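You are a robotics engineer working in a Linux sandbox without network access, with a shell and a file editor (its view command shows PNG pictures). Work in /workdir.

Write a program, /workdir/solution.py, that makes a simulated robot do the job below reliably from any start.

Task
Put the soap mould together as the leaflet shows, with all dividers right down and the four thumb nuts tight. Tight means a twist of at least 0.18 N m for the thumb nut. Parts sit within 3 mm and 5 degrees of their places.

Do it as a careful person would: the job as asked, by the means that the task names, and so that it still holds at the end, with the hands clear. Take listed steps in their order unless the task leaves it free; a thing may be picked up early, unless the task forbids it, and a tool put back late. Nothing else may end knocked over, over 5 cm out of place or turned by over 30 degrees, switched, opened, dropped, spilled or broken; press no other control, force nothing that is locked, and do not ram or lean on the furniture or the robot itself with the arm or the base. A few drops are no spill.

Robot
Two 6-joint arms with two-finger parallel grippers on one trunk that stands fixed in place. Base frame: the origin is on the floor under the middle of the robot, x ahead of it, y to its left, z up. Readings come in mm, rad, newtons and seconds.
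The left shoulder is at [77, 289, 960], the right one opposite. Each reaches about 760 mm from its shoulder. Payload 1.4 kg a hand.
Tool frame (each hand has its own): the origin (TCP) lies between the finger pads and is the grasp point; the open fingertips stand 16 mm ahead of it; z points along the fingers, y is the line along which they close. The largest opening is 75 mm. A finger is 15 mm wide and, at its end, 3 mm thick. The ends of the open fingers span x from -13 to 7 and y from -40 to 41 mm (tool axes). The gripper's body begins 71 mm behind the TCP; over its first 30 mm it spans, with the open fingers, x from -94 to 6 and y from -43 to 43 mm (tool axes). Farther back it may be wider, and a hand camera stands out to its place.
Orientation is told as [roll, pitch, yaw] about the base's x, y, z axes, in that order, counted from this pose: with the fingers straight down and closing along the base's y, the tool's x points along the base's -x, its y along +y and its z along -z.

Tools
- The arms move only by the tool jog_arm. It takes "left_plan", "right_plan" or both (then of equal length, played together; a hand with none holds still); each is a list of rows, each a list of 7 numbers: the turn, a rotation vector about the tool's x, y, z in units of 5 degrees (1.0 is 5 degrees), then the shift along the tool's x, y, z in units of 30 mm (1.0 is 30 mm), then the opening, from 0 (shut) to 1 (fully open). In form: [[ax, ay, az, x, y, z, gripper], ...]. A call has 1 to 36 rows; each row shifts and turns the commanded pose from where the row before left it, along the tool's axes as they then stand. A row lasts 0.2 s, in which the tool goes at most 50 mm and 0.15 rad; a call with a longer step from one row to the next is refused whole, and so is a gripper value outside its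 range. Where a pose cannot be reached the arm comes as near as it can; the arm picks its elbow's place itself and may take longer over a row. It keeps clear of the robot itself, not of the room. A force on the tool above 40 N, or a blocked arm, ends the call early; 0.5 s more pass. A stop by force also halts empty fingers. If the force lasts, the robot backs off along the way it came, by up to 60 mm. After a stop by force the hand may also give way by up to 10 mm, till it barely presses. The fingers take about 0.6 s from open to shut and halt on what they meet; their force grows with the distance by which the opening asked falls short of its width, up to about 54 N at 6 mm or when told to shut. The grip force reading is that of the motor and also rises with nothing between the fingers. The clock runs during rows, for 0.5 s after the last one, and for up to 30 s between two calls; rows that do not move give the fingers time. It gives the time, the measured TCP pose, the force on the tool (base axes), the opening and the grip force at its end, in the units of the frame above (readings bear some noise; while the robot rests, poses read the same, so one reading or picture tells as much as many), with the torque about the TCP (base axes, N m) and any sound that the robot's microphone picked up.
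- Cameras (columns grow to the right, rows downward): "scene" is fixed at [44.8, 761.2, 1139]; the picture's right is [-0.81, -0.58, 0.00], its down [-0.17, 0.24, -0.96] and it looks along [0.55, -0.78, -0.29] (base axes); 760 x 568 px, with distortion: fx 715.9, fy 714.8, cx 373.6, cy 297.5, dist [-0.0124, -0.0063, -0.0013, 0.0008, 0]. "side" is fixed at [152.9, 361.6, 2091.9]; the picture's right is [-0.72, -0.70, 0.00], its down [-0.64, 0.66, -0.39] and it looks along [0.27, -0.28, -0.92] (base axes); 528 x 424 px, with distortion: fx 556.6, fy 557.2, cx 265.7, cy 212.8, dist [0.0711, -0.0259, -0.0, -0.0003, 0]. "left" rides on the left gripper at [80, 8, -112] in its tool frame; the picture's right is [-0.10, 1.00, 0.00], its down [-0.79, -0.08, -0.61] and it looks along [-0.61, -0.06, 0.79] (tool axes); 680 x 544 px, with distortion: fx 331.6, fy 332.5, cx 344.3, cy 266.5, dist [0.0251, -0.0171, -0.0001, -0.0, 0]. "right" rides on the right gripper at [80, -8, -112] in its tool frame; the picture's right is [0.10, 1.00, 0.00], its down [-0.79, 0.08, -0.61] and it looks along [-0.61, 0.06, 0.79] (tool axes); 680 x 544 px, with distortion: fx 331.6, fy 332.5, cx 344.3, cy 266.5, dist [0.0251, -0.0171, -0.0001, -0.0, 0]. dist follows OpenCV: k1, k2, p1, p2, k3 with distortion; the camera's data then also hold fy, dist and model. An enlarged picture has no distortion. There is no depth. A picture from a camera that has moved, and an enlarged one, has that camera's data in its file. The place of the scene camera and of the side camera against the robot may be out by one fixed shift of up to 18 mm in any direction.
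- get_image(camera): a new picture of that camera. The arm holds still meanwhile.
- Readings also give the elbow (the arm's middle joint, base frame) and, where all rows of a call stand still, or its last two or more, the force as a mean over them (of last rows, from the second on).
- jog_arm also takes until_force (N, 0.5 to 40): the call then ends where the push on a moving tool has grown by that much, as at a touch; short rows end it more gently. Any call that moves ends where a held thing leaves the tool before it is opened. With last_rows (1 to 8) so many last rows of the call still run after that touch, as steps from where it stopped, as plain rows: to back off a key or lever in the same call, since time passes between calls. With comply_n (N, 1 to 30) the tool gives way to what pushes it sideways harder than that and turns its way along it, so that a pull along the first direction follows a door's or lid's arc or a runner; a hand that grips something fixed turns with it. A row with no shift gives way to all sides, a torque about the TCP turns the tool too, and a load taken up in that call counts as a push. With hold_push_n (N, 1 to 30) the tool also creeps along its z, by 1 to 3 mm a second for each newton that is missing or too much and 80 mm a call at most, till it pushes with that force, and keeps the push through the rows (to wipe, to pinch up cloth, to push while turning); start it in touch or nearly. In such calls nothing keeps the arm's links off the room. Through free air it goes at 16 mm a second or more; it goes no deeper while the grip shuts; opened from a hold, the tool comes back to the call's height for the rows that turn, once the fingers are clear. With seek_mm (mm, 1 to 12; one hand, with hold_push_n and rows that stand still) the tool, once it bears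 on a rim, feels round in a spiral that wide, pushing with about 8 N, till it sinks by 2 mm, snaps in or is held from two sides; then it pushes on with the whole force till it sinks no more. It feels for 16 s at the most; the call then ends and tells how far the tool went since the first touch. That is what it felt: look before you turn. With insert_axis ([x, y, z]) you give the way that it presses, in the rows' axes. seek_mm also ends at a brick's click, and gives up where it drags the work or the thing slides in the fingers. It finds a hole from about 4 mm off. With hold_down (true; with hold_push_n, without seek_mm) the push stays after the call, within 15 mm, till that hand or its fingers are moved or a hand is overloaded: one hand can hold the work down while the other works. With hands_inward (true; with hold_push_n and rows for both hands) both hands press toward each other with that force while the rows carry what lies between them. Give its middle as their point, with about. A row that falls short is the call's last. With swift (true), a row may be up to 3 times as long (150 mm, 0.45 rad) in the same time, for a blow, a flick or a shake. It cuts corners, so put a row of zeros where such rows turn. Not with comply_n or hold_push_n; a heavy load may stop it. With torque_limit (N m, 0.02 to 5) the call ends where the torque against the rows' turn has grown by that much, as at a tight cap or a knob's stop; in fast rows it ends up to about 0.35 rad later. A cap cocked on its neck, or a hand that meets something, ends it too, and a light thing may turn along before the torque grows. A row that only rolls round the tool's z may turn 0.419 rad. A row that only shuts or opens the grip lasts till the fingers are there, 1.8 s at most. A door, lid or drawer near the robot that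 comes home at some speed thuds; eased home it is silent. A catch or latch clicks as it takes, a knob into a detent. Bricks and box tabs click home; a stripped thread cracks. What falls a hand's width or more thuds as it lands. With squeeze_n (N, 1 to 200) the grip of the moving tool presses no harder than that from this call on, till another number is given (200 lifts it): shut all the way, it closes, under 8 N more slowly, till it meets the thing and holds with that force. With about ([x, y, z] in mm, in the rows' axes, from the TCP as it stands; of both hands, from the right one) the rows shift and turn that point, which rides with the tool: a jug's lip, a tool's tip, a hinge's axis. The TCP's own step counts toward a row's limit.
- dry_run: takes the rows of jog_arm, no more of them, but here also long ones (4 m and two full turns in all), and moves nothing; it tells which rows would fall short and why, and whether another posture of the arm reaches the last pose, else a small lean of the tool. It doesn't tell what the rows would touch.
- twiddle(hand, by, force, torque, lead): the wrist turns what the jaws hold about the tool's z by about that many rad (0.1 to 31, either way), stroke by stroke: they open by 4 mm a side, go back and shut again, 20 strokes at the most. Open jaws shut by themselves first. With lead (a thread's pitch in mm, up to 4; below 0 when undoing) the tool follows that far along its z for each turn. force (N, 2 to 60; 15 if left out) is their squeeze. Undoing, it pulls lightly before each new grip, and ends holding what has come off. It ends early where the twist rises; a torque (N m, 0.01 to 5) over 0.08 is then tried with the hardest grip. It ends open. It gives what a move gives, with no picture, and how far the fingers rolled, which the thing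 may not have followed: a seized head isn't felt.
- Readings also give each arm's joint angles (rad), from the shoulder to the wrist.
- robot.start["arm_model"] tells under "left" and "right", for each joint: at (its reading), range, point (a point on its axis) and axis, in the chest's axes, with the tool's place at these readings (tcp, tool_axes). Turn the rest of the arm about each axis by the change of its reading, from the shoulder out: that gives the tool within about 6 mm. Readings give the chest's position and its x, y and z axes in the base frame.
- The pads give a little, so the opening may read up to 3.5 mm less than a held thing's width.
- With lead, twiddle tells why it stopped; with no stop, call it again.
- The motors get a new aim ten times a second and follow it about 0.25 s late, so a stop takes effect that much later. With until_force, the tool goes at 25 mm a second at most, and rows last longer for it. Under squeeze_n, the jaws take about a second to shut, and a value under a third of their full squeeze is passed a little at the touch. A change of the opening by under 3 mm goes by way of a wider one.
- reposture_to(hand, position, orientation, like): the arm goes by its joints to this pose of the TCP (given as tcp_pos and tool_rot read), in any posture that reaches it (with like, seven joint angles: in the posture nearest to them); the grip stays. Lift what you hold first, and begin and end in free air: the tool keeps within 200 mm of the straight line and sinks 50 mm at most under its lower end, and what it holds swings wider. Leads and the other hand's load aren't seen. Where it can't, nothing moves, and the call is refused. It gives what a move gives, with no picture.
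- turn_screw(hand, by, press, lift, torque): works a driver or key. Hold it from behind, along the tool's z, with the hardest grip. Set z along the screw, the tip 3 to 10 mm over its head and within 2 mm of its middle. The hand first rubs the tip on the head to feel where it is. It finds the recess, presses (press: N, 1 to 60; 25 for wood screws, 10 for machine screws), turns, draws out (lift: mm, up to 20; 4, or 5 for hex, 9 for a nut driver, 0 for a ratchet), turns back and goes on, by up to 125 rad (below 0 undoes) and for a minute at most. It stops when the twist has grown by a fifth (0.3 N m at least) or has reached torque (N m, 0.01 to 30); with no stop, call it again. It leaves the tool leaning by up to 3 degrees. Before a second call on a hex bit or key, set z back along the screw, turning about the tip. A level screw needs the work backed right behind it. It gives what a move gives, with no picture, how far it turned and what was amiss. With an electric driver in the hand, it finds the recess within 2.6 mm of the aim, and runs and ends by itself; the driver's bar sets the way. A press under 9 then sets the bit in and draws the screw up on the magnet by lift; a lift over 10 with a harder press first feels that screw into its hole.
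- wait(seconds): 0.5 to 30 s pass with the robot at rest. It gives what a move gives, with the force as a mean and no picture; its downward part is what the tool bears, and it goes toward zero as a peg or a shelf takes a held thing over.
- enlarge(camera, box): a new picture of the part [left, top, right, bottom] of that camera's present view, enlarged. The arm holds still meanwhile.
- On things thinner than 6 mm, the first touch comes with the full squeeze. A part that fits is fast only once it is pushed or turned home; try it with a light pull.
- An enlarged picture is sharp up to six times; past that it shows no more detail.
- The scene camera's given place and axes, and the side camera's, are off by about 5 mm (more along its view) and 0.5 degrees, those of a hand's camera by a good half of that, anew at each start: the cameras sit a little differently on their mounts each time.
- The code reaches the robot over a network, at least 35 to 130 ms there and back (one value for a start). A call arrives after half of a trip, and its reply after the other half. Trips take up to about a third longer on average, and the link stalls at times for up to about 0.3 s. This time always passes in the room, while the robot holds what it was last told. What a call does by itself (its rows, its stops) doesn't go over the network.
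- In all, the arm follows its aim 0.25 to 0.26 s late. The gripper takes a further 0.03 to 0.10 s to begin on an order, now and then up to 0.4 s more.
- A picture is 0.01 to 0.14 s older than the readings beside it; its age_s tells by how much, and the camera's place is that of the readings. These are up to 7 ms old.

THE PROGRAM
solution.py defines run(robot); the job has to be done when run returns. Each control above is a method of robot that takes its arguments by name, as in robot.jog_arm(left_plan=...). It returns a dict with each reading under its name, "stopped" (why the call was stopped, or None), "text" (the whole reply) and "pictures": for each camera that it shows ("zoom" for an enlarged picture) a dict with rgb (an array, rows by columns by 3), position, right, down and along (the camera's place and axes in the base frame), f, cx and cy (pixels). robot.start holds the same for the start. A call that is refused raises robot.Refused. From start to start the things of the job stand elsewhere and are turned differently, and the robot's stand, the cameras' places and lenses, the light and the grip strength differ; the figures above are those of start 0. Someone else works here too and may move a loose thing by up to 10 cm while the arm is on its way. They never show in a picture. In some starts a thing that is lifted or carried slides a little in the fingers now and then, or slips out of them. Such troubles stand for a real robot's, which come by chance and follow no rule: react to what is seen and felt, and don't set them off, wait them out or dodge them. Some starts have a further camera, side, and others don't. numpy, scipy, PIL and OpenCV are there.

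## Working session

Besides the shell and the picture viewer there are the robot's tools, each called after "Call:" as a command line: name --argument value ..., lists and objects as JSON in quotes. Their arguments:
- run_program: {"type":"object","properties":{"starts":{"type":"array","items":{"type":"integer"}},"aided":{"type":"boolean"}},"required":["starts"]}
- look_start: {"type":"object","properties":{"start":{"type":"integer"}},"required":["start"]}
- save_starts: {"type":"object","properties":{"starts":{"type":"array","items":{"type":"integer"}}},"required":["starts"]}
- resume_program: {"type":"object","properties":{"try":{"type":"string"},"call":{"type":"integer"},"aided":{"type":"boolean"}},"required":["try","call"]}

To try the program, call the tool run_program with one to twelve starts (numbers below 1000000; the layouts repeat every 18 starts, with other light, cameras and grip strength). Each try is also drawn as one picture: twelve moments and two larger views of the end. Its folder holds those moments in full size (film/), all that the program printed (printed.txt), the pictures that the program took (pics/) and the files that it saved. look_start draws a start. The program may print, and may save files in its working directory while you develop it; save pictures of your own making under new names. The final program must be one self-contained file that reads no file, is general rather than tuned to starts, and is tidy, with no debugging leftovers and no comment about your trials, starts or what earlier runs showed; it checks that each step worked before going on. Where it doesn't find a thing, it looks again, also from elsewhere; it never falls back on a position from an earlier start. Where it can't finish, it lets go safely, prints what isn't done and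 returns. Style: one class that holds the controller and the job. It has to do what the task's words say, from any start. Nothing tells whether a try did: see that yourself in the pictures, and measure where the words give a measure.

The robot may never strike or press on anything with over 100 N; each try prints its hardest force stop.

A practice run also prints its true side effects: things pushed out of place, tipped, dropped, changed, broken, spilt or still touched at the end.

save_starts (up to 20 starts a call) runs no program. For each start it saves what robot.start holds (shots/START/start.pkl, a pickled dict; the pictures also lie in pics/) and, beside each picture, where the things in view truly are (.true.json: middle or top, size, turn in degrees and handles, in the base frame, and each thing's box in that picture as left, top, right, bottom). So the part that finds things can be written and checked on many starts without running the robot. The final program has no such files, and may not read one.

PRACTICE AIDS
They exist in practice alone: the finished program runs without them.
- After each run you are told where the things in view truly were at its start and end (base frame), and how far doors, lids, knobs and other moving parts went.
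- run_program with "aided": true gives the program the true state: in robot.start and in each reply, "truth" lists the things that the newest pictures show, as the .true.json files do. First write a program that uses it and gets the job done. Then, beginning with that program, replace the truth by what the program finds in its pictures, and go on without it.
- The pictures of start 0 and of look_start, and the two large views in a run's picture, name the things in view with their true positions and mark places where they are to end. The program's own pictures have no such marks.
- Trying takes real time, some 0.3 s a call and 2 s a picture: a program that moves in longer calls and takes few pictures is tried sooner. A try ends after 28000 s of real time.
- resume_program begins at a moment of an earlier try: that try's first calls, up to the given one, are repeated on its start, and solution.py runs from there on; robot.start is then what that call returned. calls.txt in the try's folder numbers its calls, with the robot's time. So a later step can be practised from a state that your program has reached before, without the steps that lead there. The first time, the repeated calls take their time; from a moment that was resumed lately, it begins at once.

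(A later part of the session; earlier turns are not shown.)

```bash
cd /workdir && cat src/00* src/10_geometry.py
```

```text
"""Puts the soap mould together with two soft arms and their hand cameras.

One Kalman filter holds the errors of both arms and the poses of all parts. Every picture
refines it by fitting the parts' known edges, so that the hands can be placed relative to the
parts far better than their readings allow. Lengths are in mm and angles in rad.
"""
import contextlib
import itertools

import cv2
import numpy as np
from scipy.linalg import block_diag
from scipy.spatial import ConvexHull, KDTree
from scipy.spatial.transform import Rotation

X, Y, Z = np.eye(3)
PIVOT = np.array([450.0, 0.0, 780.0])  # small motions are written as twists about this point


class Record:
    """A plain bundle of named values."""

    def __init__(self, **values):
        vars(self).update(values)


TUNE = Record(sample=1.5, px=0.3, mm=0.2, dilate=1.0, extra=1.0, final=1.6)
# ---------------------------------------------------------------------------- rigid motions

def turn(axis, angle):
    x, y, z = axis
    cross = np.array([[0, -z, y], [z, 0, -x], [-y, x, 0]])
    return np.eye(3) + np.sin(angle) * cross + (1 - np.cos(angle)) * cross @ cross


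def frame(position=(0, 0, 0), rotation=np.eye(3)):
    pose = np.eye(4)
    pose[:3, :3], pose[:3, 3] = rotation, position
    return pose


def inverse(pose):
    return frame(-pose[:3, :3].T @ pose[:3, 3], pose[:3, :3].T)


def carry(pose, points):
    return np.asarray(points) @ pose[:3, :3].T + pose[:3, 3]


def shifted(pose, by):
    return frame(by) @ pose


def stepped(pose, step):
    """The pose after a shift and a turn, both given in its own axes."""
    return pose @ frame(step[:3], Rotation.from_rotvec(step[3:]).as_matrix())


def step_between(start, end):
    change = inverse(start) @ end
    return np.r_[change[:3, 3], Rotation.from_matrix(change[:3, :3]).as_rotvec()]


def twist_of_step(pose):
    """The matrix that turns a small step in the pose's own axes into a twist."""
    rotation = pose[:3, :3]
    lever = np.cross(pose[:3, 3] - PIVOT, rotation.T).T
    return np.block([[rotation, lever], [np.zeros((3, 3)), rotation]])


def unit(vectors):
    return vectors / (np.linalg.norm(vectors, axis=-1, keepdims=True) + 1e-12)


def heading(pose):
    return np.arctan2(pose[1, 0], pose[0, 0])


def wrapped(angle, period=2 * np.pi):
    return (angle + period / 2) % period - period / 2


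# ---------------------------------------------------------------------------- the arms

DOWN = np.diag([-1.0, 1.0, -1.0])  # the tool's axes at roll = pitch = yaw = 0
WRIST_TO_TCP = np.array([44.0, 0.0, 166.3])
UPPER_ARM, FOREARM, WRIST = 264.0, np.array([245.0, 0.0, 60.0]), 74.0
JOINTS = [0, 1, 3, 4, 5, 6]  # the readings that belong to moving joints
LOWEST = np.array([-2.58, -1.535, 0.42, -1.535, 0.035, -2.059])
HIGHEST = np.array([3.0, 2.059, 3.05, 1.535, 3.106, 2.059])
LINK_MASSES = np.array([1.47, 0.98, 0.47, 0.4, 0.9])
STIFFNESS = np.array([80, 80, 80, 10, 10, 10]) * 1000.0  # N mm per rad
LAG = np.array([[8, 22, 12, 13, 13, 14], [-8, -31, -18, -11, -13, -13]]) / 1000  # forth, back
WOBBLE = np.array([1.0, 1.2, 1.5, 2.0, 2.0, 2.0]) / 1000
OPENING = 75.0


def tool_pose(position, roll_pitch_yaw):
    return frame(position, Rotation.from_euler('xyz', roll_pitch_yaw).as_matrix() @ DOWN)


def chain(side, q):
    """The tool's pose and each joint's point and axis; side is 1 on the left, -1 on the right."""
    swing = turn(Z, -side * q[0])
    pitched = swing @ turn(Y, q[1] + q[2] + q[3] - np.pi)
    rolled = pitched @ turn(X, side * (q[4] - np.pi / 2))
    root = np.array([60.0, 300.0 * side, 960.0])
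    shoulder = root + 20 * swing[:, 0]
    elbow = shoulder + swing @ turn(Y, q[1]) @ (UPPER_ARM * Z)
    wrist = elbow + swing @ turn(Y, q[1] + q[2] - np.pi / 2) @ FOREARM
    hand = wrist - WRIST * pitched[:, 2]
    rotation = rolled @ turn(Z, side * q[5]) @ DOWN
    points = np.array([root, shoulder, elbow, wrist, hand, hand])
    axes = np.array([-side * Z, *[swing[:, 1]] * 3, side * pitched[:, 0], side * rolled[:, 2]])
    return frame(hand + rotation @ WRIST_TO_TCP, rotation), points, axes


def joints_for(side, pose):
    """The joint angles for a pose or an array of poses; NaN where the arm is too short."""
    hand = pose[..., :3, 3] - pose[..., :3, :3] @ WRIST_TO_TCP - [60, 300 * side, 960]
    x, y, z = np.moveaxis(hand, -1, 0)
    east, north, up = np.moveaxis(pose[..., :3, :3] @ DOWN, (-2, -1), (0, 1))
    swing = np.arctan2(y, x)
    ahead, across = (np.cos(swing) * a + np.sin(swing) * b for a, b in ((east, north), (north, -east)))
    pitch, roll = np.arctan2(ahead[2], up[2]), np.arcsin(np.clip(-across[2], -1, 1))
    out, height = np.hypot(x, y) - 20 + WRIST * np.sin(pitch), z + WRIST * np.cos(pitch)
    span, forearm = np.hypot(out, height), np.linalg.norm(FOREARM)
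    span = np.where((150 < span) & (span < UPPER_ARM + forearm), span, np.nan)
    bend = np.arccos((span ** 2 - UPPER_ARM ** 2 - forearm ** 2) / (2 * UPPER_ARM * forearm))
    shoulder = np.arctan2(out, height) - np.arctan2(forearm * np.sin(bend),
                                                    UPPER_ARM + forearm * np.cos(bend))
    elbow = bend + np.arctan2(FOREARM[2], FOREARM[0])
    return np.stack([-side * swing, shoulder, elbow, pitch + np.pi - shoulder - elbow,
                     side * roll + np.pi / 2, side * np.arctan2(across[0], across[1])], -1)


def jacobian(points, axes, about):
    return np.vstack([np.cross(axes, about - points).T, axes.T])


def gravity_torques(pose, points, axes):
    centres = np.vstack([(points[1:4] + points[2:5]) / 2, points[4], carry(pose, [-44, 0, -100])])
    weights = -9.81e-3 * LINK_MASSES[:, None] * Z
    return np.array([0.0] + [axes[j] @ np.cross(centres[j - 1:] - points[j], weights[j - 1:]).sum(0)
                             for j in range(1, 6)])


def friction_scale(side, q):
    """The shoulder's friction grows with the weight that it bears."""
    return np.r_[1, (gravity_torques(*chain(side, q))[1] + 2) / 12.2, np.ones(4)]


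def corners(low, high):
    return np.array(list(itertools.product(*zip(low, high))), float)


def finger_piece(*levels):
    return np.array([(x, y, z) for z, back, thickness in levels
                     for x in (back, 7) for y in (0, thickness)], float)


# Convex pieces in the tool's axes; a finger's y counts outward from its pad.
FINGER = [finger_piece((16, -8, 3), (0, -17, 5)), finger_piece((0, -17, 5), (-30, -46, 16)),
          finger_piece((-30, -46, 16), (-58, -94, 24), (-71, -94, 24))]
PALM = corners((-94, -48, -101), (7, 48, -66))
MOTOR = corners((-80, -32, -250), (-10, 32, -101))
CAMERA = corners((64, -26, -150), (116, 26, -106))
FINGER_PLANES, BODY_PLANES = ([np.unique(ConvexHull(piece).equations.round(6), axis=0) for piece in group]
                              for group in (FINGER, (PALM, MOTOR, CAMERA)))


def distance(points, pieces):
    """About how far the nearest of the points is from convex pieces given by their planes."""
    return min((points @ planes[:, :3].T + planes[:, 3]).max(1).min(initial=999) for planes in pieces)


def box_distance(points, boxes):
    return np.maximum(boxes[:, :1] - points, points - boxes[:, 1:]).max(2).min(initial=999)


def between(start, end, share):
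    """The pose that lies this share of the straight way from start to end."""
    return stepped(start, share * step_between(start, end))


def eased(count):
    """Shares of a way that begin and end gently."""
    return (1 - np.cos(np.linspace(0, np.pi, int(np.ceil(count)) + 2)[1:])) / 2


# ---------------------------------------------------------------------------- the kit

TABLE, BOARD, PLATE = 740.0, 746.0, 15.5  # heights of table and board, thickness of the base
STUDS = np.array([(121, 82), (-121, 82), (-121, -82), (121, -82)], float)
STUD_TOP, WALL_TOP, DIVIDER_TOP = 49.5, 40.0, 56.0  # above the base
PEGS = [(along + a * spacing, across + b * (thickness / 2 + 5.5))
        for along, across, spacing, thickness in [(-295, -20, 82, 5), (-295, 40, 82, 12),
                                                  (-295, 100, 82, 12), (-240, -100, 42.5, 5),
                                                  (240, -100, 42.5, 5)]
        for a in (-1, 1) for b in (-1, 1)]
WEIGHTS = {'end': 1.0, 'side': 0.55, 'long divider': 0.6, 'short divider': 0.3, 'nut': 0.15}  # N

# In the board's axes (x to the right, y away from the robot): the leaflet's easel and the wall.
LEAFLET = np.array([(x, 155 + 0.72 * z, z) for x in range(-235, 226, 10) for z in range(0, 271, 10)])
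WALL = 570.0

# Mean and spread of (log brightness, log red/green, log blue/green) against the board's colour.
COLOURS = {
    'board': ((-0.08, 0, 0), (0.24, 0.028, 0.035)),
    'table': ((0.3, 0.08, -0.01), (0.22, 0.025, 0.03)),
    'white': ((0.45, 0.04, 0.05), (0.24, 0.03, 0.04)),
    'pine': ((-0.1, 0.28, -0.31), (0.32, 0.05, 0.08)),
    'brown': ((-0.7, 0.41, -0.33), (0.28, 0.07, 0.11)),
    'teal': ((0.05, -0.26, 0.05), (0.28, 0.07, 0.04)),
    'black': ((-1.05, 0.13, -0.07), (0.35, 0.05, 0.06)),
    'brass': ((-0.4, 0.22, -0.75), (0.35, 0.08, 0.2))}
CLASSES = list(COLOURS)


def prism_edges(outline, low, high, bevel, axes=np.eye(3)):
    """Edges as (start, end, one face's normal, the other's, bevel) of an extruded outline."""
    outline = np.c_[outline, np.zeros(len(outline))]
    normals = unit(np.cross(np.roll(outline, -1, 0) - outline, Z))
    edges = []
    for i, (start, end) in enumerate(zip(outline, np.roll(outline, -1, 0))):
        edges.append((start + high * Z, end + high * Z, normals[i], Z))
        edges.append((start + low * Z, end + low * Z, normals[i], -Z))
        if np.cross(normals[i - 1], normals[i])[2] > 0:
            edges.append((start + low * Z, start + high * Z, normals[i - 1], normals[i]))
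    return [(*(axes @ vector for vector in edge), bevel) for edge in edges]


def mark_edges(outline, height, way=1):
    """The edges of a patch (or, running clockwise, of a hole) in a face that looks up or down."""
    outline = np.c_[outline, np.full(len(outline), height)]
    return [(start, end, way * Z, way * Z, 0) for start, end in zip(outline, np.roll(outline, -1, 0))]


def circle(radius, centre=(0, 0), count=16):
    angles = np.arange(count) * 2 * np.pi / count
    return centre + radius * (1 + 3.3 / count ** 2) * np.c_[np.cos(angles), np.sin(angles)]


def oblong(length, width, notches=()):
    """The outline of a rectangle with notches (place, width, depth) in its +y side."""
    a, b = length / 2, width / 2
    outline = [(-a, -b), (a, -b), (a, b)]
    for x, gap, depth in sorted(notches, reverse=True):
        outline += [(x + gap / 2, b), (x + gap / 2, b - depth), (x - gap / 2, b - depth),
                    (x - gap / 2, b)]
    return np.array(outline + [(-a, b)])


def box_skin(low, high, spacing):
    """Points all over the surface of a box."""
    steps = [np.linspace(a, b, int(np.ceil((b - a) / spacing)) + 1) for a, b in zip(low, high)]
    grid = np.stack(np.meshgrid(*steps), -1).reshape(-1, 3)
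    return grid[((grid == low) | (grid == high)).any(1)]


def make_shape(painted, boxes, bounds):
    """A part's model: samples along its coloured edges, boxes that fill it and a box around it."""
    rows = []
    for colour, edges in painted:
        for start, end, first, second, bevel in edges:
            length = np.linalg.norm(end - start)
            count = int(np.clip(round(length / 3), 1, 70))
            spread = ((np.arange(count) + 0.5) / count - 0.5) * max(0.3, 1 - 2 / length)
            centres = (start + end) / 2 + spread[:, None] * (end - start)
            centres -= bevel * (first + second) / (1 + first @ second)
            same = np.r_[unit(end - start), first, second, bevel, CLASSES.index(colour), len(rows)]
            rows.append(np.c_[centres, np.tile(same, (count, 1))])
    rows, bounds = np.vstack(rows), np.array(bounds, float)
    facing = (rows[:, 6:9] * rows[:, 9:12]).sum(1)
    return Record(colour=painted[0][0], centres=rows[:, :3], along=rows[:, 3:6], first=rows[:, 6:9],
                  second=rows[:, 9:12], bevel=rows[:, 12], colours=rows[:, 13].astype(int),
                  segments=rows[:, 14], mark=facing > 0.999, sharp=facing < 0.5, boxes=np.array(boxes, float),
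                  bounds=bounds, size=bounds[1] - bounds[0], corners=corners(*bounds),
                  skin=box_skin(*bounds, 5))


def bar_shape(colour, length, width, depth, notches, bevel, axes=np.eye(3), holes=()):
    a, b, c = length / 2, width / 2, depth / 2
    cuts = [-a] + [x + way * gap / 2 for x, gap, _ in sorted(notches) for way in (-1, 1)] + [a]
    boxes = [((-a, -b, -c), (a, b - notches[0][2], c))]
    boxes += [((start, -b, -c), (end, b, c)) for start, end in zip(cuts[::2], cuts[1::2])]
    turned = np.sort(np.array([((-a, -b, -c), (a, b, c)), *boxes]) @ axes.T, 1)
    edges = prism_edges(oblong(length, width, notches), -c, c, bevel, axes)
    for x, way in itertools.product(holes, (1, -1)):
        edges += mark_edges(circle(3.8, (x, 0), 8)[::-1], way * c, way)
    return make_shape([(colour, edges)], turned[1:], turned[0])


def kit_shapes():
    """Bars have x along them, z upward and their grooves in the +y face."""
    plate, board = ((-140, -100, -PLATE), (140, 100, 0)), ((-430, -140, -6), (430, 140, 0))
    studs = [((x - 3, y - 3, 0), (x + 3, y + 3, STUD_TOP)) for x, y in STUDS]
    pegs = [((x - 6, y - 5, 0), (x + 6, y + 5, 18)) for x, y in PEGS]
    knob = [((-a, -b, -3.7), (a, b, 8.5)) for a, b in ((11.8, 4.5), (8.9, 8.9), (4.5, 11.8))]
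    shapes = {
        'board': make_shape([('board', prism_edges(oblong(860, 280), -6, 0, 1))], [board, *pegs], board),
        'base': make_shape([('pine', prism_edges(oblong(280, 200), -PLATE, 0, 1.3)),
                            ('white', mark_edges(oblong(218, 107.4), 0))], [plate, *studs], plate),
        'end': bar_shape('brown', 190, 22, 40, [(-60.4, 12.9, 6), (0, 6, 6), (60.4, 12.9, 6)], 0.9,
                         holes=(-82, 82)),
        'side': bar_shape('pine', 231, 11.8, 40, [(-37.5, 6, 5), (37.5, 6, 5)], 0.7),
        'long divider': bar_shape('white', 231, 56, 5, [(-37.5, 6, 28), (37.5, 6, 28)], 0.6,
                                  turn(X, np.pi / 2)),
        'short divider': bar_shape('teal', 118, 56, 5, [(0, 6.1, 28.5)], 0.6, turn(X, -np.pi / 2)),
        'nut': make_shape([('black', prism_edges(circle(12.75, count=20), -3.7, 8.5, 0)
                            + mark_edges(circle(3.15, count=8)[::-1], 8.5)),
                           ('brass', prism_edges(circle(8), -8.5, -3.7, 0))],
                          [*knob, ((-6, -6, -8.5), (6, 6, 0))], ((-13, -13, -8.5), (13, 13, 8.5)))}
    for name in ('board', 'base'):
        shapes[name].skin = np.vstack([box_skin(*box, 6) for box in shapes[name].boxes[1:]])
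    nut = shapes['nut']
    nut.corners = np.vstack([np.c_[circle(radius, count=10), np.full(10, height)]
                             for radius, height in ((12.5, 8.5), (12.5, -3.7), (7.8, -8.5))])
    nut.skin = np.vstack([nut.corners, 8.5 * Z])
    for name, shape in shapes.items():  # the edges by which a part differs from itself turned over
        shape.flip = frame(4.8 * Z * (name == 'nut'), turn(X, np.pi))
        shape.detail = KDTree(shape.centres).query(carry(shape.flip, shape.centres))[0] > 2.2
    return shapes


SHAPES = kit_shapes()

# The leaflet's order, with each part's places on the base.
PLACES = {
    'end': [frame((121 * way, 0, 20), turn(Z, way * np.pi / 2)) for way in (1, -1)],
    'side': [frame((0, -60.4, 20)), frame((0, 60.4, 20), turn(Z, np.pi))],
    'long divider': [frame((0, 0, 28))],
    'short divider': [frame((37.5 * way, 0, 28), turn(Z, np.pi / 2)) for way in (1, -1)],
    'nut': [frame((x, y, WALL_TOP + 8.5)) for x, y in STUDS]}
GUIDES = {'side': 'end', 'long divider': 'end', 'short divider': 'side'}
GATES = {'end': [STUD_TOP], 'side': [WALL_TOP], 'long divider': [WALL_TOP],  # lifts where it can catch
         'short divider': [DIVIDER_TOP, WALL_TOP, 28], 'nut': [STUD_TOP - WALL_TOP]}
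SLIDES = [(5, 0, 0), (-5, 0, 0), (0, 5, 0), (0, -5, 0), (0, 0, 0.1), (0, 0, -0.1)]  # in the fingers
NUT_OPENING, TIGHT = 37.0, 0.29  # mm; N m, well over the least twist that counts as tight
SEARCH_ORDER = ['short divider', 'long divider', 'side', 'end', 'nut']

SYMMETRIES = {kind: [frame(rotation=turn(axis, 2 * np.pi * k / count)) for k in range(count)]
              for kind, axis, count in [('end', Y, 2), ('side', Y, 2), ('long divider', Z, 2),
                                        ('short divider', Z, 2), ('nut', Z, 18)]}

# Joint readings, alike for both arms, from which the hands look over the table.
OUTLOOKS = [joints_for(1, tool_pose(position, np.radians(angles))) for position, angles in [
    ((330, 130, 1040), (0, -15, -15)), ((370, 110, 970), (-15, -12, 25)),
    ((420, 370, 1020), (0, -20, 10)), ((290, 360, 1000), (0, 5, 35)),
    ((380, 190, 960), (0, -5, -60)), ((400, 250, 990), (-12, -12, 50))]]
SEARCHES = [(0, 1, 2, 3), (4, 5, 2, 0)]
MEETINGS = np.array([tool_pose(position, np.radians(angles)) for position in itertools.product(
    (330, 400), (-70, 0, 70), (930,)) for angles in itertools.product(
    range(-80, 81, 20), range(-80, 81, 20), range(-100, 101, 25))])  # where a hand offers a part
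PARKED = joints_for(1, tool_pose((300, 330, 1000), np.radians((0, -10, 0))))


def hand_gap(points, width):
    """The gap between points, given in the tool's axes, and a hand that is open this wide."""
    near = points[np.all((points > (-150, -110, -290)) & (points < (160, 110, 60)), 1)]
    low = near[near[:, 2] > -110]
    return min(distance(near, BODY_PLANES),
               distance(np.c_[low[:, 0], abs(low[:, 1]) - width / 2, low[:, 2]], FINGER_PLANES))


def hand_skin(width):
    """Points all over a hand that is open this wide."""
    finger = np.vstack([np.linspace(a, b, 5) for piece in FINGER for a, b in itertools.combinations(piece, 2)])
    finger = np.unique((finger / 2).round() * 2, axis=0) + width / 2 * Y
    return np.vstack([finger, finger * [1, -1, 1], *[box_skin(box[0], box[-1], 20) for box in (PALM, MOTOR, CAMERA)]])


def nut_holds():
    for about, lean in itertools.product(SYMMETRIES['nut'], np.radians(np.arange(-180, 180, 15))):
        room = (7.5 if np.cos(lean) > 0 else 4.5) - 8 * abs(np.sin(lean))  # under the fingertips
        beyond = np.clip(room / max(abs(np.cos(lean)), 0.1), 3, 6.5)
        pad = about @ frame(2.5 * Z, turn(Y, lean) @ DOWN) @ frame((beyond - 8) * Z)
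        yield pad, 25, 2 * min(abs(lean + 0.26), abs(abs(lean) - np.pi) + 0.5)


def bar_holds(kind):
    shape = SHAPES[kind]
    places = {'end': (0, 18, 36, 80), 'side': (0, 18, 56, 76, 98), 'long divider': (0, 18, 58, 80),
              'short divider': (0, 26, 34)}[kind]
    for quarter, along, half, lean, depth in itertools.product(
            range(4), sorted({way * x for x in places for way in (1, -1)}), (0, 1),
            np.radians(np.arange(-48, 49, 12)), (13, 7, 2, -4)):
        width, height = shape.size[[1 + quarter % 2, 2 - quarter % 2]]
        if min(0, height - 15) <= depth < height - 8:
            pad = frame(rotation=turn(X, quarter * np.pi / 2)) @ frame(
                (along, 0, height / 2 - depth), turn(Y, lean) @ turn(Z, half * np.pi) @ DOWN)
            if distance(carry(inverse(pad), shape.skin[::7]) + 8 * Z, BODY_PLANES) > 6:
                yield pad, width, abs(along) / 50 + 1.5 * abs(lean) + (13 - depth) ** 2 / 80


def holds_of(kind):
    """The ways to hold a part, as the tool's poses in the part's axes.

    Where the arm is too short for a bar, the hand comes at it rolled about the bar's length.
    """
    pads, widths, costs = map(np.array, zip(*(nut_holds() if kind == 'nut' else bar_holds(kind))))
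    rolls = np.radians(np.arange(-42, 43, 6) if kind != 'nut' else [0])
    rolled = np.repeat(pads[:, None], len(rolls), 1)
    rolled[..., :3, :3] = np.array([turn(X, roll) for roll in rolls]) @ rolled[..., :3, :3]
    return Record(tools=pads @ frame(-8 * Z), rolled=rolled @ frame(-8 * Z), rolls=rolls,
                  widths=widths, costs=costs)


HOLDS = {kind: holds_of(kind) for kind in PLACES}
REGRIP = 2.0  # the cost of putting a part down on its way, against that of awkward holds


def resting(kind, x, y, floor, angle=0.0, lying=0):
    """The poses in which a part may rest on a level face, the likeliest first."""
    if kind == 'nut':
        turns = [np.eye(3), turn(X, np.pi)]
        turns += [turn(Z, k * np.pi / 4) @ turn(X, tilt) for tilt in (0.76, np.pi / 2) for k in range(8)]
    else:
        turns = [turn(Z, angle) @ turn(X, (lying + half) * np.pi / 2) for half in (0, 2)]
    return [frame((x, y, floor - (SHAPES[kind].corners @ each[2]).min()), each) for each in turns]


def cheapest(costs, count):
    """The indices of the lowest finite costs in an array."""
    order = np.argsort(costs, axis=None)[:count]
    order = order[np.isfinite(costs.flat[order])]
    return order if costs.ndim == 1 else zip(*np.unravel_index(order, costs.shape))


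# ---------------------------------------------------------------------------- pictures

CELL, PLAN_CORNER, PLAN_CELLS = 2.5, np.array([200.0, -640.0]), (272, 512)  # the table from above


def colour_features(rgb):
    logs = np.log(np.asarray(rgb, np.float32) + 4)
    return np.stack([logs.mean(-1), logs[..., 0] - logs[..., 1], logs[..., 2] - logs[..., 1]], -1)


def likeness(features, classes, shade=1.0):
    """How well colour features suit the given classes, from 0 to 1; shade excuses darkness."""
    means, spreads = np.array(list(COLOURS.values()), np.float32).transpose(1, 0, 2)
    misses = (features - means[classes]) / spreads[classes]
    misses[misses[..., 0] < 0] /= np.float32([shade, shade ** 0.5, shade ** 0.5])
    return np.exp(-0.2 * np.square(misses).sum(-1))


def pixels(view, camera_points):
    depth = np.maximum(camera_points[..., 2:], 1)
    return camera_points[..., :2] / depth * view.focal + view.centre


def sample(image, places, border=cv2.BORDER_REPLICATE):
    """The image's values at a 2-D array of pixel places."""
    return cv2.remap(image, places.astype(np.float32), None, cv2.INTER_LINEAR, borderMode=border)


def contour(shape, eye):
    """A shape's edge points as seen from eye, their outward normals and which of them show."""
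    sight = unit(eye - shape.centres)
    first, second = (sight * shape.first).sum(1), (sight * shape.second).sum(1)
    middle, outward = unit(shape.first + shape.second), unit(np.cross(shape.along, sight))
    outward *= np.where((outward * middle).sum(1) < 0, -1, 1)[:, None]
    outward[shape.mark] = np.cross(shape.along[shape.mark], Z)
    outline = (first > 0) != (second > 0)
    crease = (first > 0.12) & (second > 0.12) & (shape.mark | shape.sharp)
    points = shape.centres + shape.bevel[:, None] * np.where(outline[:, None], outward, middle)
    return points, outward, outline, crease


def hidden(points, eye, solids):
    """Which of the points lie behind one of the solids, each given as (pose, boxes)."""
    behind = np.zeros(len(points), bool)
    for pose, boxes in solids:
        back = inverse(pose)
        local = carry(back, points).astype(np.float32)
        slowness = 1 / (unit(carry(back, eye) - local) + 1e-7).astype(np.float32)
        near = (boxes[:, :1].astype(np.float32) + 0.3 - local) * slowness
        far = (boxes[:, 1:].astype(np.float32) - 0.3 - local) * slowness
        enter, leave = np.minimum(near, far).max(2), np.maximum(near, far).min(2)
        behind |= ((enter < leave) & (leave > 0.5)).any(0)
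    return behind



def footprint(length, width, angle, radius):
    """A rectangle's share of each cell of a square patch of the plan."""
    x, y = np.mgrid[-radius:radius + 1, -radius:radius + 1] * CELL
    along, across = x * np.cos(angle) + y * np.sin(angle), y * np.cos(angle) - x * np.sin(angle)
    inside = np.minimum(length / 2 - abs(along), width / 2 - abs(across))
    return np.clip(inside / CELL + 0.5, 0, 1).astype(np.float32)


def correlate(plan, weights):
    return cv2.filter2D(plan, -1, weights / weights.sum(), borderType=cv2.BORDER_CONSTANT)


def peaks(scores, angles, count, apart):
    """The best (score, x, y, angle) of a stack of plans, no two of them close together."""
    best, which, found = scores.max(0), scores.argmax(0), []
    for _ in range(count):
        cell = np.unravel_index(best.argmax(), best.shape)
        angle = angles[which[cell]]
        found.append((best[cell], *(PLAN_CORNER + CELL * np.array(cell)), angle))
        near = cv2.boxPoints((tuple(map(float, cell[::-1])), (apart[1] / CELL, apart[0] / CELL),
                              -np.degrees(angle)))
        cv2.fillConvexPoly(best, near.round().astype(np.int32), -1)
    return found

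cat: 'src/00*': No such file or directory
```

```bash
cd /workdir && cat src/20_state.py
```

```text
class Setback(Exception):
    """A step that did not go as planned."""


class MouldAssembler:
    """The controller and the job."""

    def __init__(self, robot):
        self.robot = robot
        self.cov = np.zeros((0, 0))
        self.nodes, self.parts = [], []
        self.left, self.right = self.arms = [self.new_arm('left', 1), self.new_arm('right', -1)]
        self.read(robot.start)
        for arm in self.arms:
            arm.aim = arm.q
        self.ground = self.new_node('table', None, frame(PIVOT), [40, 40, 0.3, 5e-4, 5e-4, 0.1])
        self.board, self.base = self.new_part('board'), self.new_part('base')
        self.searches = self.drawings = 0
        self.kit = [self.new_part(kind) for kind, places in PLACES.items() for _ in places]

    # ------------------------------------------------------------------------ the estimate

    def new_node(self, name, parent, pose, spread, **more):
        """Adds something to the filter whose pose is kept relative to its parent."""
        at = slice(len(self.cov), len(self.cov) + len(spread))
        self.cov = block_diag(self.cov, np.diag(np.square(spread)))
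        self.nodes.append(Record(at=at, name=name, parent=parent, T=pose, **more))
        return self.nodes[-1]

    def new_arm(self, name, side):
        """An arm's errors: per joint an offset, sag, play and a passing wobble, and one shift."""
        start = self.robot.start
        tool = tool_pose(start[name + '_tcp_pos'], start[name + '_tool_rot'])
        spread = np.r_[[0.02] * 3, [0.05] * 3, [0.001, 0.003, 0.004, 0.004, 0.003, 0.001],
                       [0.002] * 6, WOBBLE, [10] * 3]
        arm = self.new_node(name, None, tool, spread, side=side, errors=np.zeros(27), q=None,
                            aim=None, opening=OPENING, slack=np.zeros(6), lag=LAG.copy(),
                            holding=None, anchored=False, tint=np.array([4.9, 0, -0.1]))
        arm.errors[7:10] = 0.001, 0.004, 0.004
        picture = start['pictures'][name]
        axes = np.array([picture['right'], picture['down'], picture['along']]).T
        mount = inverse(tool) @ frame(picture['position'], Rotation.from_matrix(axes).as_matrix())
        arm.camera = self.new_node(name + ' camera', arm, mount, [2] * 3 + [0.005] * 3,
                                   focal=picture['f'], frame=np.array(picture['rgb'].shape[1::-1]),
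                                   centre=np.array([picture['cx'], picture['cy']]))
        return arm

    def new_part(self, kind):
        self.parts.append(self.new_node(kind, self.ground, frame(), np.ones(6), shape=SHAPES[kind],
                                        known=False, doubted=False, place=None, done=False, evidence=0))
        return self.parts[-1]

    def read(self, reply):
        """Takes over the readings of a reply."""
        self.reply = reply
        for arm in self.arms:
            arm.width = reply[arm.name + '_gripper_width']
            self.sense(arm, np.array(reply[arm.name + '_joint angles'])[JOINTS],
                       tool_pose(reply[arm.name + '_tcp_pos'], reply[arm.name + '_tool_rot']))

    def sense(self, arm, q, tool):
        """Sets an arm's joint readings from rough ones and the finer reading of its tool."""
        pose, points, axes = chain(arm.side, q)
        weights = np.r_[[7.0] * 3, [1000.0] * 3]
        rows = weights[:, None] * jacobian(points, axes, pose[:3, 3])
        miss = weights * (step_between(pose, tool).reshape(2, 3) @ pose[:3, :3].T).ravel()
        q = q + np.linalg.solve(rows.T @ rows + np.eye(6) / 0.0015 ** 2, rows.T @ miss)
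        if arm.q is not None:
            arm.slack = np.clip(arm.slack + (q - arm.q) / 0.003, -1, 1)
            self.age_wobble(arm, np.linalg.norm(q - arm.q))
        arm.q = q
        self.refresh(arm)

    def age_wobble(self, arm, travel):
        keep = np.exp(-travel / 0.5)
        at = np.arange(18, 24) + arm.at.start
        arm.errors[18:24] *= keep
        self.cov[at] *= keep
        self.cov[:, at] *= keep
        self.cov[at, at] += (1 - keep ** 2) * WOBBLE ** 2

    def bend(self, arm, q, slack):
        """The matrix that turns an arm's errors into what its joints truly are off by."""
        torques = gravity_torques(*chain(arm.side, q))
        return np.hstack([np.eye(6), np.diag(torques), np.diag(slack), np.eye(6), np.zeros((6, 3))])

    def refresh(self, arm):
        bend = self.bend(arm, arm.q, arm.slack)
        arm.true_q = arm.q + bend @ arm.errors
        pose, points, axes = chain(arm.side, arm.true_q)
        shift = arm.errors[24:]
        arm.T, arm.links = shifted(pose, shift), points + shift
        arm.twist = jacobian(arm.links, axes, PIVOT) @ bend
        arm.twist[:3, 24:] = np.eye(3)

    def pose(self, node):
        return np.eye(4) if node is None else self.pose(node.parent) @ node.T

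    def twist(self, node):
        """How the node's pose changes with the filter's state."""
        if node is None:
            return np.zeros((6, len(self.cov)))
        result = self.twist(node.parent)
        if node.at is not None:
            result[:, node.at] += node.twist if node in self.arms else twist_of_step(self.pose(node))
        return result

    def attach(self, node, parent, turned=np.eye(4)):
        """Lets the node ride with another parent from now on, perhaps with other axes."""
        pose = self.pose(node) @ turned
        change = np.eye(len(self.cov))
        change[node.at] = np.linalg.solve(twist_of_step(pose), self.twist(node) - self.twist(parent))
        self.cov = change @ self.cov @ change.T
        node.parent, node.T = parent, inverse(self.pose(parent)) @ pose

    def put(self, node, parent, pose, spread):
        """Forgets all about the node and starts over from this pose."""
        self.cov[node.at] = 0
        self.cov[:, node.at] = 0
        node.parent, node.T = parent, inverse(self.pose(parent)) @ pose
        self.loosen(node, spread)

    def loosen(self, node, spread):
        self.cov[node.at, node.at] += np.diag(np.square(spread))

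    def snapshot(self):
        return self.cov.copy(), [(node, node.errors if node in self.arms else node.T)
                                 for node in self.nodes]

    def restore(self, snapshot, change=None):
        """Returns to a snapshot, with its state changed by the given vector."""
        self.cov = snapshot[0].copy()
        change = np.zeros(len(self.cov)) if change is None else change
        for node, value in snapshot[1]:
            if node in self.arms:
                node.errors = value + change[node.at]
                self.refresh(node)
            else:
                node.T = stepped(value, change[node.at])

    def impose(self, node, reference, wanted, spread):
        """Tells the filter that the node lies at this pose on the reference, within the spread."""
        pose = self.pose(node)
        rows = np.linalg.solve(twist_of_step(pose), self.twist(node) - self.twist(reference))
        gain = self.cov @ rows.T @ np.linalg.inv(rows @ self.cov @ rows.T + np.diag(np.square(spread)))
        self.restore(self.snapshot(), gain @ step_between(pose, self.pose(reference) @ wanted))
        self.cov -= gain @ rows @ self.cov

    def relative(self, node, reference):
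        return inverse(self.pose(reference)) @ self.pose(node)
```

```bash
cd /workdir && cat src/30_vision.py src/40_finding.py
```

```text
    # ------------------------------------------------------------------------ seeing

    def photograph(self, arm, points=None):
        """A picture by the hand's camera, enlarged to the given points."""
        camera = arm.camera
        middle, half = camera.frame / 2, camera.frame / 2
        if points is not None:
            spots = pixels(camera, carry(inverse(self.pose(camera)), points))
            low, high = np.clip([spots.min(0) - 22, spots.max(0) + 22], 0, camera.frame)
            half = half * np.clip(((high - low) / camera.frame).max(), 0.25, 1)
            middle = np.clip((low + high) / 2, half, camera.frame - half)
        box = [int(round(edge)) for edge in (*(middle - half), *(middle + half))]
        picture = self.robot.enlarge(camera=arm.name, box=box)['pictures']['zoom']
        return self.new_view(arm, picture)

    def new_view(self, arm, picture):
        rgb = np.ascontiguousarray(picture['rgb'], np.uint8)
        view = Record(node=arm.camera, arm=arm, focal=picture['f'], tint=arm.tint, rgb=rgb,
                      centre=np.array([picture['cx'], picture['cy']]), chances=None, specks=None,
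                      smooth=cv2.GaussianBlur(rgb.astype(np.float32), (0, 0), 0.8))
        view.blocked = np.zeros(rgb.shape[:2], np.uint8)
        for each in self.arms:
            pieces = [carry(each.T, piece) for piece in self.hand_pieces(each.width, each is not arm)]
            if each is not arm:
                ball = corners((-38, -38, -38), (38, 38, 38))
                pieces += [np.vstack([ball + a, ball + b])
                           for a, b in zip(each.links[1:4], each.links[2:5])]
            self.paint(view.blocked, view, pieces)
        rim = 2 * int(view.focal / 90) + 1
        view.blocked = cv2.dilate(view.blocked, np.ones((rim, rim), np.uint8))
        return view

    @staticmethod
    def hand_pieces(width, whole=True):
        fingers = [(piece + width / 2 * Y) * [1, way, 1] for piece in FINGER for way in (1, -1)]
        return fingers + [PALM] + [MOTOR, CAMERA] * whole

    def paint(self, mask, view, pieces):
        """Marks where convex pieces lie in a view."""
        to_camera = inverse(self.pose(view.node))
        for piece in pieces:
            points = carry(to_camera, piece)
            if points[:, 2].min() > 10:
                cv2.fillConvexPoly(mask, cv2.convexHull(pixels(view, points).astype(np.int32)), 1)

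    def in_sight(self, view, points, solids):
        """The indices of the points that the view shows, and all points' pixels."""
        camera = self.pose(view.node)
        local = carry(inverse(camera), points)
        spots = pixels(view, local)
        limit = np.array(view.blocked.shape[::-1]) - 5
        shown = np.flatnonzero((local[:, 2] > 20) & np.all((spots > 4) & (spots < limit), 1))
        shown = shown[view.blocked[spots[shown, 1].astype(int), spots[shown, 0].astype(int)] == 0]
        if len(shown):
            shown = shown[~hidden(points[shown], camera[:3, 3], solids)]
        return shown, spots

    def solids(self, *more):
        parts = [part for part in self.parts if part.known or part in more]
        return [(self.pose(part), part.shape.boxes) for part in parts]

    def edges_in(self, view, part, solids):
        """The part's edge samples that the view should show."""
        shape, pose, camera = part.shape, self.pose(part), self.pose(view.node)
        points, outward, outline, crease = contour(shape, carry(inverse(pose), camera[:3, 3]))
        index = np.flatnonzero(outline | crease)
        index = index[self.in_sight(view, carry(pose, points[index]), solids)[0]]
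        if len(index) < 4:
            return None
        to_camera = inverse(camera) @ pose
        spots, ahead, outside = (pixels(view, carry(to_camera, points[index] + 0.1 * offset))
                                 for offset in (0, shape.along[index], outward[index]))
        tangents = unit(ahead - spots)
        normals = tangents[:, ::-1] * [1, -1]
        normals *= np.where(((outside - spots) * normals).sum(1) < 0, -1, 1)[:, None]
        bold = (outline | shape.mark)[index]
        underside = np.minimum(shape.first @ pose[2, :3], shape.second @ pose[2, :3])[index] < -0.7
        return Record(view=view, part=part, index=index, points=points[index], spots=spots, tangents=tangents,
                      normals=normals, colours=shape.colours[index], bold=bold,
                      trust=np.where(bold & ~underside, 1, 0.3), detail=shape.detail[index])

    def misfit(self, edges, lines):
        """How far (px) the samples lie from the given lines, and its slope against a twist."""
        camera = self.pose(edges.view.node)
        world = carry(self.pose(edges.part), edges.points)
        local = carry(inverse(camera), world)
        slope = np.c_[edges.normals, -(edges.normals * local[:, :2]).sum(1) / local[:, 2]]
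        slope = slope * (edges.view.focal / local[:, 2:]) @ camera[:3, :3].T
        miss = lines - (pixels(edges.view, local) * edges.normals).sum(1)
        return miss, np.c_[slope, np.cross(world - PIVOT, slope)]

    def doubt(self, edges):
        """How far (px) the filter expects the samples to be off."""
        rows = self.misfit(edges, 0)[1] @ (self.twist(edges.part) - self.twist(edges.view.node))
        return np.sqrt(np.percentile((rows @ self.cov * rows).sum(1), 75))

    @staticmethod
    def trace(edges, width):
        """Looks across each sample for the picture's likeliest edge within about width px."""
        span = int(2.3 * width) + 4
        across = np.arange(-span, span + 1)[None, :, None] * edges.normals[:, None]
        profile = sum(sample(edges.view.smooth, (edges.spots + way * edges.tangents)[:, None] + across)
                      for way in (-1.5, 0, 1.5)) / 3
        slope = (profile[:, 2:] - profile[:, :-2]) / 2
        slope *= 130 / (profile[:, 1:-1].mean(2, keepdims=True) + 40)
        strength = np.sqrt(slope.mean(2) ** 2 + 6 * slope.var(2))
        alike = likeness(colour_features(profile) - edges.view.tint, edges.colours[:, None], 2)
        inside, outside = alike[:, :-4], alike[:, 4:]
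        before, here, after = strength[:, :-2], strength[:, 1:-1], strength[:, 2:]
        offsets = np.arange(-span + 2, span - 1)
        merit = np.sqrt(np.minimum(here, 25)) * np.exp(-0.5 * (offsets / width) ** 2)
        merit *= (0.1 + inside * (1 - 0.7 * outside * edges.bold[:, None]))
        merit *= (here >= before) & (here > after) & (here > 1.3)
        best = np.arange(len(merit)), merit.argmax(1)
        curve = np.minimum(before[best] - 2 * here[best] + after[best], -1e-6)
        edges.offsets = offsets[best[1]] + np.clip(0.5 * (before[best] - after[best]) / curve, -1, 1)
        edges.lines = (edges.spots * edges.normals).sum(1) + edges.offsets
        edges.strength = np.minimum(1, here[best] / 7) * (merit[best] > 0)
        edges.alike = inside[best]
        edges.weights = edges.strength * edges.trust * np.minimum(1, 0.25 + 2 * edges.alike)
        edges.width = width

    def evidence(self, edges):
        """The normal equations of the samples for a twist, each edge being off a little as a whole."""
        miss, slope = self.misfit(edges, edges.lines)
        scale, rows = 0.55 * edges.width, np.c_[slope, miss]
        weights = edges.weights / (1 + (miss / scale) ** 2) ** 2 / (TUNE.sample * scale) ** 2
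        segments = edges.part.shape.segments[edges.index]
        blur = np.hypot(TUNE.px, TUNE.mm * np.linalg.norm(slope[:, :3], axis=1))
        shared = blur[:, None] * np.c_[segments[:, None] == np.unique(segments), TUNE.dilate * edges.bold]
        mixed = shared.T * weights @ rows
        return rows.T * weights @ rows - mixed.T @ np.linalg.solve(
            shared.T * weights @ shared + np.eye(len(mixed)), mixed)

    def fit(self, views, parts, narrowing=0.6):
        """Refines the whole estimate by the parts' edges in the views; returns those edges."""
        start, total = self.snapshot(), np.zeros(len(self.cov))
        pairs = [(view, part, None) for view in views for part in parts]
        while True:
            solids, found = self.solids(*parts), []
            for view, part, width in pairs:
                edges = self.edges_in(view, part, solids)
                if edges is not None:
                    width = width or np.clip(2 * self.doubt(edges) + TUNE.extra * view.focal / 300, 2.5, 24)
                    self.trace(edges, width)
                    edges.chain = self.twist(part) - self.twist(view.node)
                    found.append(edges)
            for _ in range(2):
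                information, pull = np.zeros_like(self.cov), np.zeros(len(total))
                for edges in found:
                    evidence = self.evidence(edges)
                    information += edges.chain.T @ evidence[:6, :6] @ edges.chain
                    pull += edges.chain.T @ evidence[:6, 6]
                spread = np.linalg.solve(np.eye(len(total)) + self.cov @ information, self.cov)
                total = spread @ (pull + information @ total)
                self.restore(start, total)
            if all(edges.width <= TUNE.final for edges in found):
                break
            pairs = [(edges.view, edges.part, max(TUNE.final, narrowing * edges.width)) for edges in found]
        self.cov = (spread + spread.T) / 2
        return found

    def marks(self, edges):
        """How well the picture confirms each sample, from 0 to 1."""
        miss = self.misfit(edges, edges.lines)[0] / (0.8 + edges.view.focal / 700)
        return (np.exp(-0.5 * miss ** 2) * np.minimum(1, 2.5 * edges.strength)
                * np.minimum(1, 0.3 + 4 * edges.alike))

    def agreement(self, found, part):
        """The share of the part's edges that the pictures confirm, and their number of samples."""
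        found = [edges for edges in found if edges.part is part]
        count = sum(edges.trust.sum() for edges in found)
        return float(sum(edges.trust @ self.marks(edges) for edges in found) / max(count, 1)), int(count)

    def weigh_flip(self, view, part):
        """Turns a part over if the pictures so far speak for its other side."""
        pose = part.T
        for part.T, sign in ((pose @ part.shape.flip, -1), (pose, 1)):
            edges = self.edges_in(view, part, self.solids())
            if edges is not None:
                self.trace(edges, 1.5)
                part.evidence += sign * (edges.trust * (self.marks(edges) - 0.45))[edges.detail].sum()
        if part.evidence < 0:
            self.attach(part, part.parent, part.shape.flip)
            part.evidence = -part.evidence
            self.note('flipped', part, part.evidence)

    def note_tint(self, view):
        """Takes the board's colour in the view as the reference for all other colours."""
        if self.board.known:
            grid = carry(self.pose(self.board), np.mgrid[-420:421:12, -130:131:12, 0:1].reshape(3, -1).T)
        else:
            grid = np.mgrid[-80:61:8, -300:301:8, 0:1].reshape(3, -1).T - PLATE * Z
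            grid = grid + self.pose(self.base)[:3, 3]
        shown, spots = self.in_sight(view, grid, self.solids())
        if len(shown) > 40:
            features = colour_features(sample(view.smooth, spots[None, shown]))[0]
            features = features[np.all(abs(features - view.tint) < (0.7, 0.15, 0.15), 1)]
            if len(features) > 0.4 * len(shown):
                view.tint = view.arm.tint = np.median(features, 0)
                view.chances = None

    def keep(self, view):
        """Gives a view its own place in the filter, so that it can be searched later."""
        view.node = self.new_node('view', view.node, frame(), np.zeros(6))
        self.attach(view.node, self.ground)
        return view

    def drop_views(self):
        kept = [node for node in self.nodes if node.name != 'view']
        self.nodes, self.cov = kept, self.cov[:kept[-1].at.stop, :kept[-1].at.stop]

    # ------------------------------------------------------------------------ finding

    def floor(self, points, below=None):
        """The height of the table, the board or the base under each point."""
        points = np.atleast_2d(points)
        heights = np.full(len(points), TABLE)
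        for part in (self.board, self.base):
            if part is below:
                break
            if part.known:
                pose = self.pose(part)
                local = (points[:, :2] - pose[:2, 3]) @ pose[:2, :2]
                heights[np.all(abs(local) < part.shape.size[:2] / 2, 1)] = pose[2, 3]
        return heights

    @staticmethod
    def chances(view):
        """Each pixel's chance of showing each class of colour."""
        if view.chances is None:
            features = colour_features(view.smooth) - view.tint.astype(np.float32)
            alike = np.stack([likeness(features, k) ** 1.5 for k in range(len(CLASSES))])
            view.chances = alike / (alike.sum(0) + 0.01)
        return view.chances

    def plan_of(self, views, images, height):
        """The mean of the views' images on a level plane, seen from above, without known parts."""
        total, seen = np.zeros((2, *PLAN_CELLS), np.float32)
        for view, image in zip(views, images):
            blocked = view.blocked.copy()
            self.paint(blocked, view, [carry(self.pose(part), part.shape.corners)
                                       for part in self.kit
                                       if part.known and (self.base.known or part.parent is not self.base)])
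            to_camera = inverse(self.pose(view.node))
            plane = np.c_[CELL * to_camera[:3, 1], CELL * to_camera[:3, 0],
                          carry(to_camera, [*PLAN_CORNER, height])]
            lens = np.array([[view.focal, 0, view.centre[0]], [0, view.focal, view.centre[1]], Z])
            free = (blocked == 0).astype(np.float32)
            warped = cv2.warpPerspective(np.dstack([image * free, free]), lens @ plane, PLAN_CELLS[::-1],
                                         flags=cv2.INTER_LINEAR | cv2.WARP_INVERSE_MAP)
            x, y = np.ogrid[:PLAN_CELLS[0], :PLAN_CELLS[1]]
            depth = plane[2, 0] * y + plane[2, 1] * x + plane[2, 2]
            weight = (depth > 30) * np.minimum(1, (300 / np.maximum(depth, 1)) ** 2)
            total += warped[..., 0] * weight
            seen += warped[..., 1] * weight
        return total / (seen + 0.05)

    def guess_base(self, view):
        """Where a view most likely shows a pale sheet in a frame of pine."""
        features = colour_features(view.smooth) - view.tint.astype(np.float32)
        warmth = np.clip((features[..., 1] - features[..., 2] - 0.25) / 0.2, 0, 1)
        pine, pale = (self.plan_of([view], [tone * np.clip((features[..., 0] - least) / 0.4, 0, 1)],
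                                   BOARD + PLATE) for tone, least in ((warmth, -0.6), (1 - warmth, 0)))
        angles, scores = np.radians(np.arange(0, 180, 5)), []
        for angle in angles:
            sheet, plate, around = (footprint(*size, angle, 76)
                                    for size in ((218, 107), (280, 200), (320, 240)))
            border = correlate(pine - pale, plate - sheet) - correlate(pine, around - plate)
            scores.append(np.minimum(border, 1.5 * correlate(pale - pine, sheet)))
        _, x, y, angle = peaks(np.array(scores), angles, 1, (1, 1))[0]
        angle = heading(self.pose(self.base)) + wrapped(angle - heading(self.pose(self.base)), np.pi)
        return frame((x, y, BOARD + PLATE), turn(Z, angle))

    def find_base(self, view):
        """Anchors a view on the base, however far the wrist is off; tells whether that worked."""
        base, arm, before, tint, trials = self.base, view.arm, self.snapshot(), view.tint, []
        mould = [base] + [part for part in self.kit if part.parent is base]
        for tilt in itertools.product((0,) if arm.anchored else (0, -0.06, 0.06), repeat=2):
            guess = np.zeros(len(self.cov))
            guess[arm.at][3:5] = tilt
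            self.restore(before, guess)
            view.tint, known = tint, base.known
            pose = self.guess_base(view)
            if not known:
                self.put(base, self.ground, pose, [2, 2, 0.3, 0.001, 0.001, 0.02])
            self.impose(base, view.node, inverse(self.pose(view.node)) @ pose, [7, 7, 30, 0.2, 0.2, 0.05])
            base.known = True
            self.note_tint(view)
            share, count = self.agreement(self.fit([view], mould, 0.8), base)
            trials.append((share * min(1, count / (150 if len(mould) == 1 else 60)), self.snapshot(), view.tint))
            base.known = known
            if trials[-1][0] > 0.85:
                break
        share, after, found_tint = max(trials, key=lambda trial: trial[0])
        found = share > 0.72
        self.restore(after if found else before)
        view.tint = arm.tint = found_tint if found else tint
        base.known |= found
        return found

    def find_board(self, views):
        """Finds the board by its rim; that also tells the arms' errors far from the base."""
        grey, pale = (self.plan_of(views, [self.chances(view)[CLASSES.index(name)] for view in views],
                                   BOARD) for name in ('board', 'table'))
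        angles, scores = np.radians(np.arange(-98, -81, 1.0)), []
        for angle in angles:
            inner, board, around = (footprint(860 + rim, 280 + rim, angle, 196) for rim in (-50, 0, 50))
            scores.append(correlate(grey - pale, board - inner) + correlate(pale - grey, around - board))
        _, x, y, angle = peaks(np.array(scores), angles, 1, (1, 1))[0]
        before = self.snapshot()
        self.put(self.board, self.ground, frame((x, y, BOARD), turn(Z, angle)),
                 [6, 4, 0.3, 0.001, 0.001, 0.01])
        found = self.fit(views, [self.board, self.base])
        self.board.known = self.agreement(found, self.board)[0] > 0.5
        if not self.board.known:
            self.restore(before)

    def unexplained(self, view, colour):
        """Each pixel's chance of showing something of this colour other than the base."""
        if colour == 'black':  # shade is as dark as a nut, so go by the contrast with what is around
            if view.specks is None:
                features = colour_features(view.smooth) - view.tint.astype(np.float32)
                size = int(view.focal / 6)
                depth = cv2.morphologyEx(features[..., 0].copy(), cv2.MORPH_BLACKHAT, np.ones((size, size)))
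                warmth = features[..., 1] - features[..., 2]
                view.specks = np.clip((depth - 0.3) / 0.3, 0, 1) * np.clip((0.55 - warmth) / 0.15, 0, 1)
            return view.specks
        covered = np.zeros_like(view.blocked)
        if colour in ('pine', 'white'):
            self.paint(covered, view, [carry(self.pose(self.base), self.base.shape.corners)])
        return self.chances(view)[CLASSES.index(colour)] * (1 - np.float32(0.6) * covered)

    def guesses(self, kind, views):
        """Likely places of parts of a kind, best first, each with the poses that it may stand for."""
        shape, found = SHAPES[kind], []
        images = [self.unexplained(view, shape.colour) for view in views]
        cells = PLAN_CORNER + CELL * np.moveaxis(np.indices(PLAN_CELLS), 0, -1)
        board = self.pose(self.board)
        right, back = np.moveaxis((cells - board[:2, 3]) @ board[:2, :2], -1, 0)
        on_table = (right < WALL - 15) & (-160 < back) & (back < np.where(abs(right) < 225, 160, 290))
        for lying in (0, 1) if kind != 'nut' else (0,):
            length, width, height = shape.size[[0, 1 + lying, 2 - lying]]
            low, high = (self.plan_of(views, images, BOARD - 3 + share * height)
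                         for share in (0.4, 0.85))
            solid = np.sqrt(low * high)
            angles = np.radians(np.arange(0, 180, 2.5 if kind != 'nut' else 180))
            radius, scores = int(length / 2 / CELL) + 22, []
            for angle in angles:
                body, near, around = (footprint(length + rim, width + more * rim, angle, radius)
                                      for rim, more in ((-2, 0.5), (6, 3), (24, 1.5)))
                scores.append(correlate(solid, body) - correlate(solid, np.maximum(around - near, 0)))
            for score, x, y, angle in peaks(on_table * scores, angles, 4, (length, width + 24)):
                found.append((score - 0.1 * lying, resting(kind, x, y, self.floor([x, y])[0], angle, lying)))
        return sorted(found, key=lambda guess: -guess[0])

    def merit(self, found, part):
        """How well the pictures bear a part out, by its edges and by its colour within and around."""
        inside, outside = [], []
        for edges in found:
            if edges.part is part:
                image = self.unexplained(edges.view, part.shape.colour)
                own = edges.bold & (edges.colours == CLASSES.index(part.shape.colour))
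                mask = np.zeros_like(edges.view.blocked)
                self.paint(mask, edges.view, [carry(self.pose(part), part.shape.corners)])
                spots = edges.spots[own] + 4 * edges.normals[own]
                if own.any():
                    beyond = sample(mask, spots[None])[0] == 0
                    outside += list(sample(image, spots[None])[0][beyond])
                    inside += list(sample(image, (edges.spots - 2.5 * edges.normals)[None, own])[0])
        share, count = self.agreement(found, part)
        return (share + np.mean(inside) - np.mean(outside or [0])) / 2 if count > 15 and inside else 0

    def restart(self, part, pose):
        """Lets a part's estimate begin anew from a rough pose."""
        spread = [3, 3, 3, 0.15, 0.15, 0.001] if part.name == 'nut' else [5, 3, 3, 0.12, 0.03, 0.025]
        self.put(part, self.ground, pose, spread)

    def trial(self, part, views, pose):
        """Fits the part from this pose without keeping anything; gives the merit and the pose."""
        before, parent = self.snapshot(), part.parent
        self.restart(part, pose)
        solids = self.solids(part)
        shown = [(self.edges_in(view, part, solids), view) for view in views]
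        shown = [(len(edges.spots) * np.ptp(edges.spots, axis=0).max(), view)
                 for edges, view in shown if edges is not None]
        found = self.fit([view for _, view in sorted(shown, key=lambda pair: -pair[0])[:3]], [part])
        merit, fitted, part.parent = self.merit(found, part), part.T, parent
        self.restore(before)
        return Record(merit=merit, pose=self.pose(self.ground) @ fitted)

    def find_part(self, part, views, thorough):
        """Searches the views for a part whose place isn't known."""
        trials = []
        for score, poses in self.guesses(part.name, views)[:4]:
            if score > 0.12 and all(trial.merit < 0.72 for trial in trials):
                trials += [self.trial(part, views, pose) for pose in poses[:2]]
                if thorough and all(trial.merit < 0.75 for trial in trials):
                    trials += [self.trial(part, views, pose) for pose in poses[2:]]
                self.note('trials', part, score, poses[0][:2, 3], np.array([trial.merit for trial in trials[-len(poses):]]))
        best = max(trials, key=lambda trial: trial.merit, default=None)
        if best and best.merit > 0.48:
            self.restart(part, best.pose)
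            part.known, part.evidence = True, 0
            part.doubted = part.name == 'nut' and best.merit < 0.75 and not thorough
            self.note('found', part, round(best.merit, 2))
            for view in views:
                self.fit([view], [part])
                self.weigh_flip(view, part)
```

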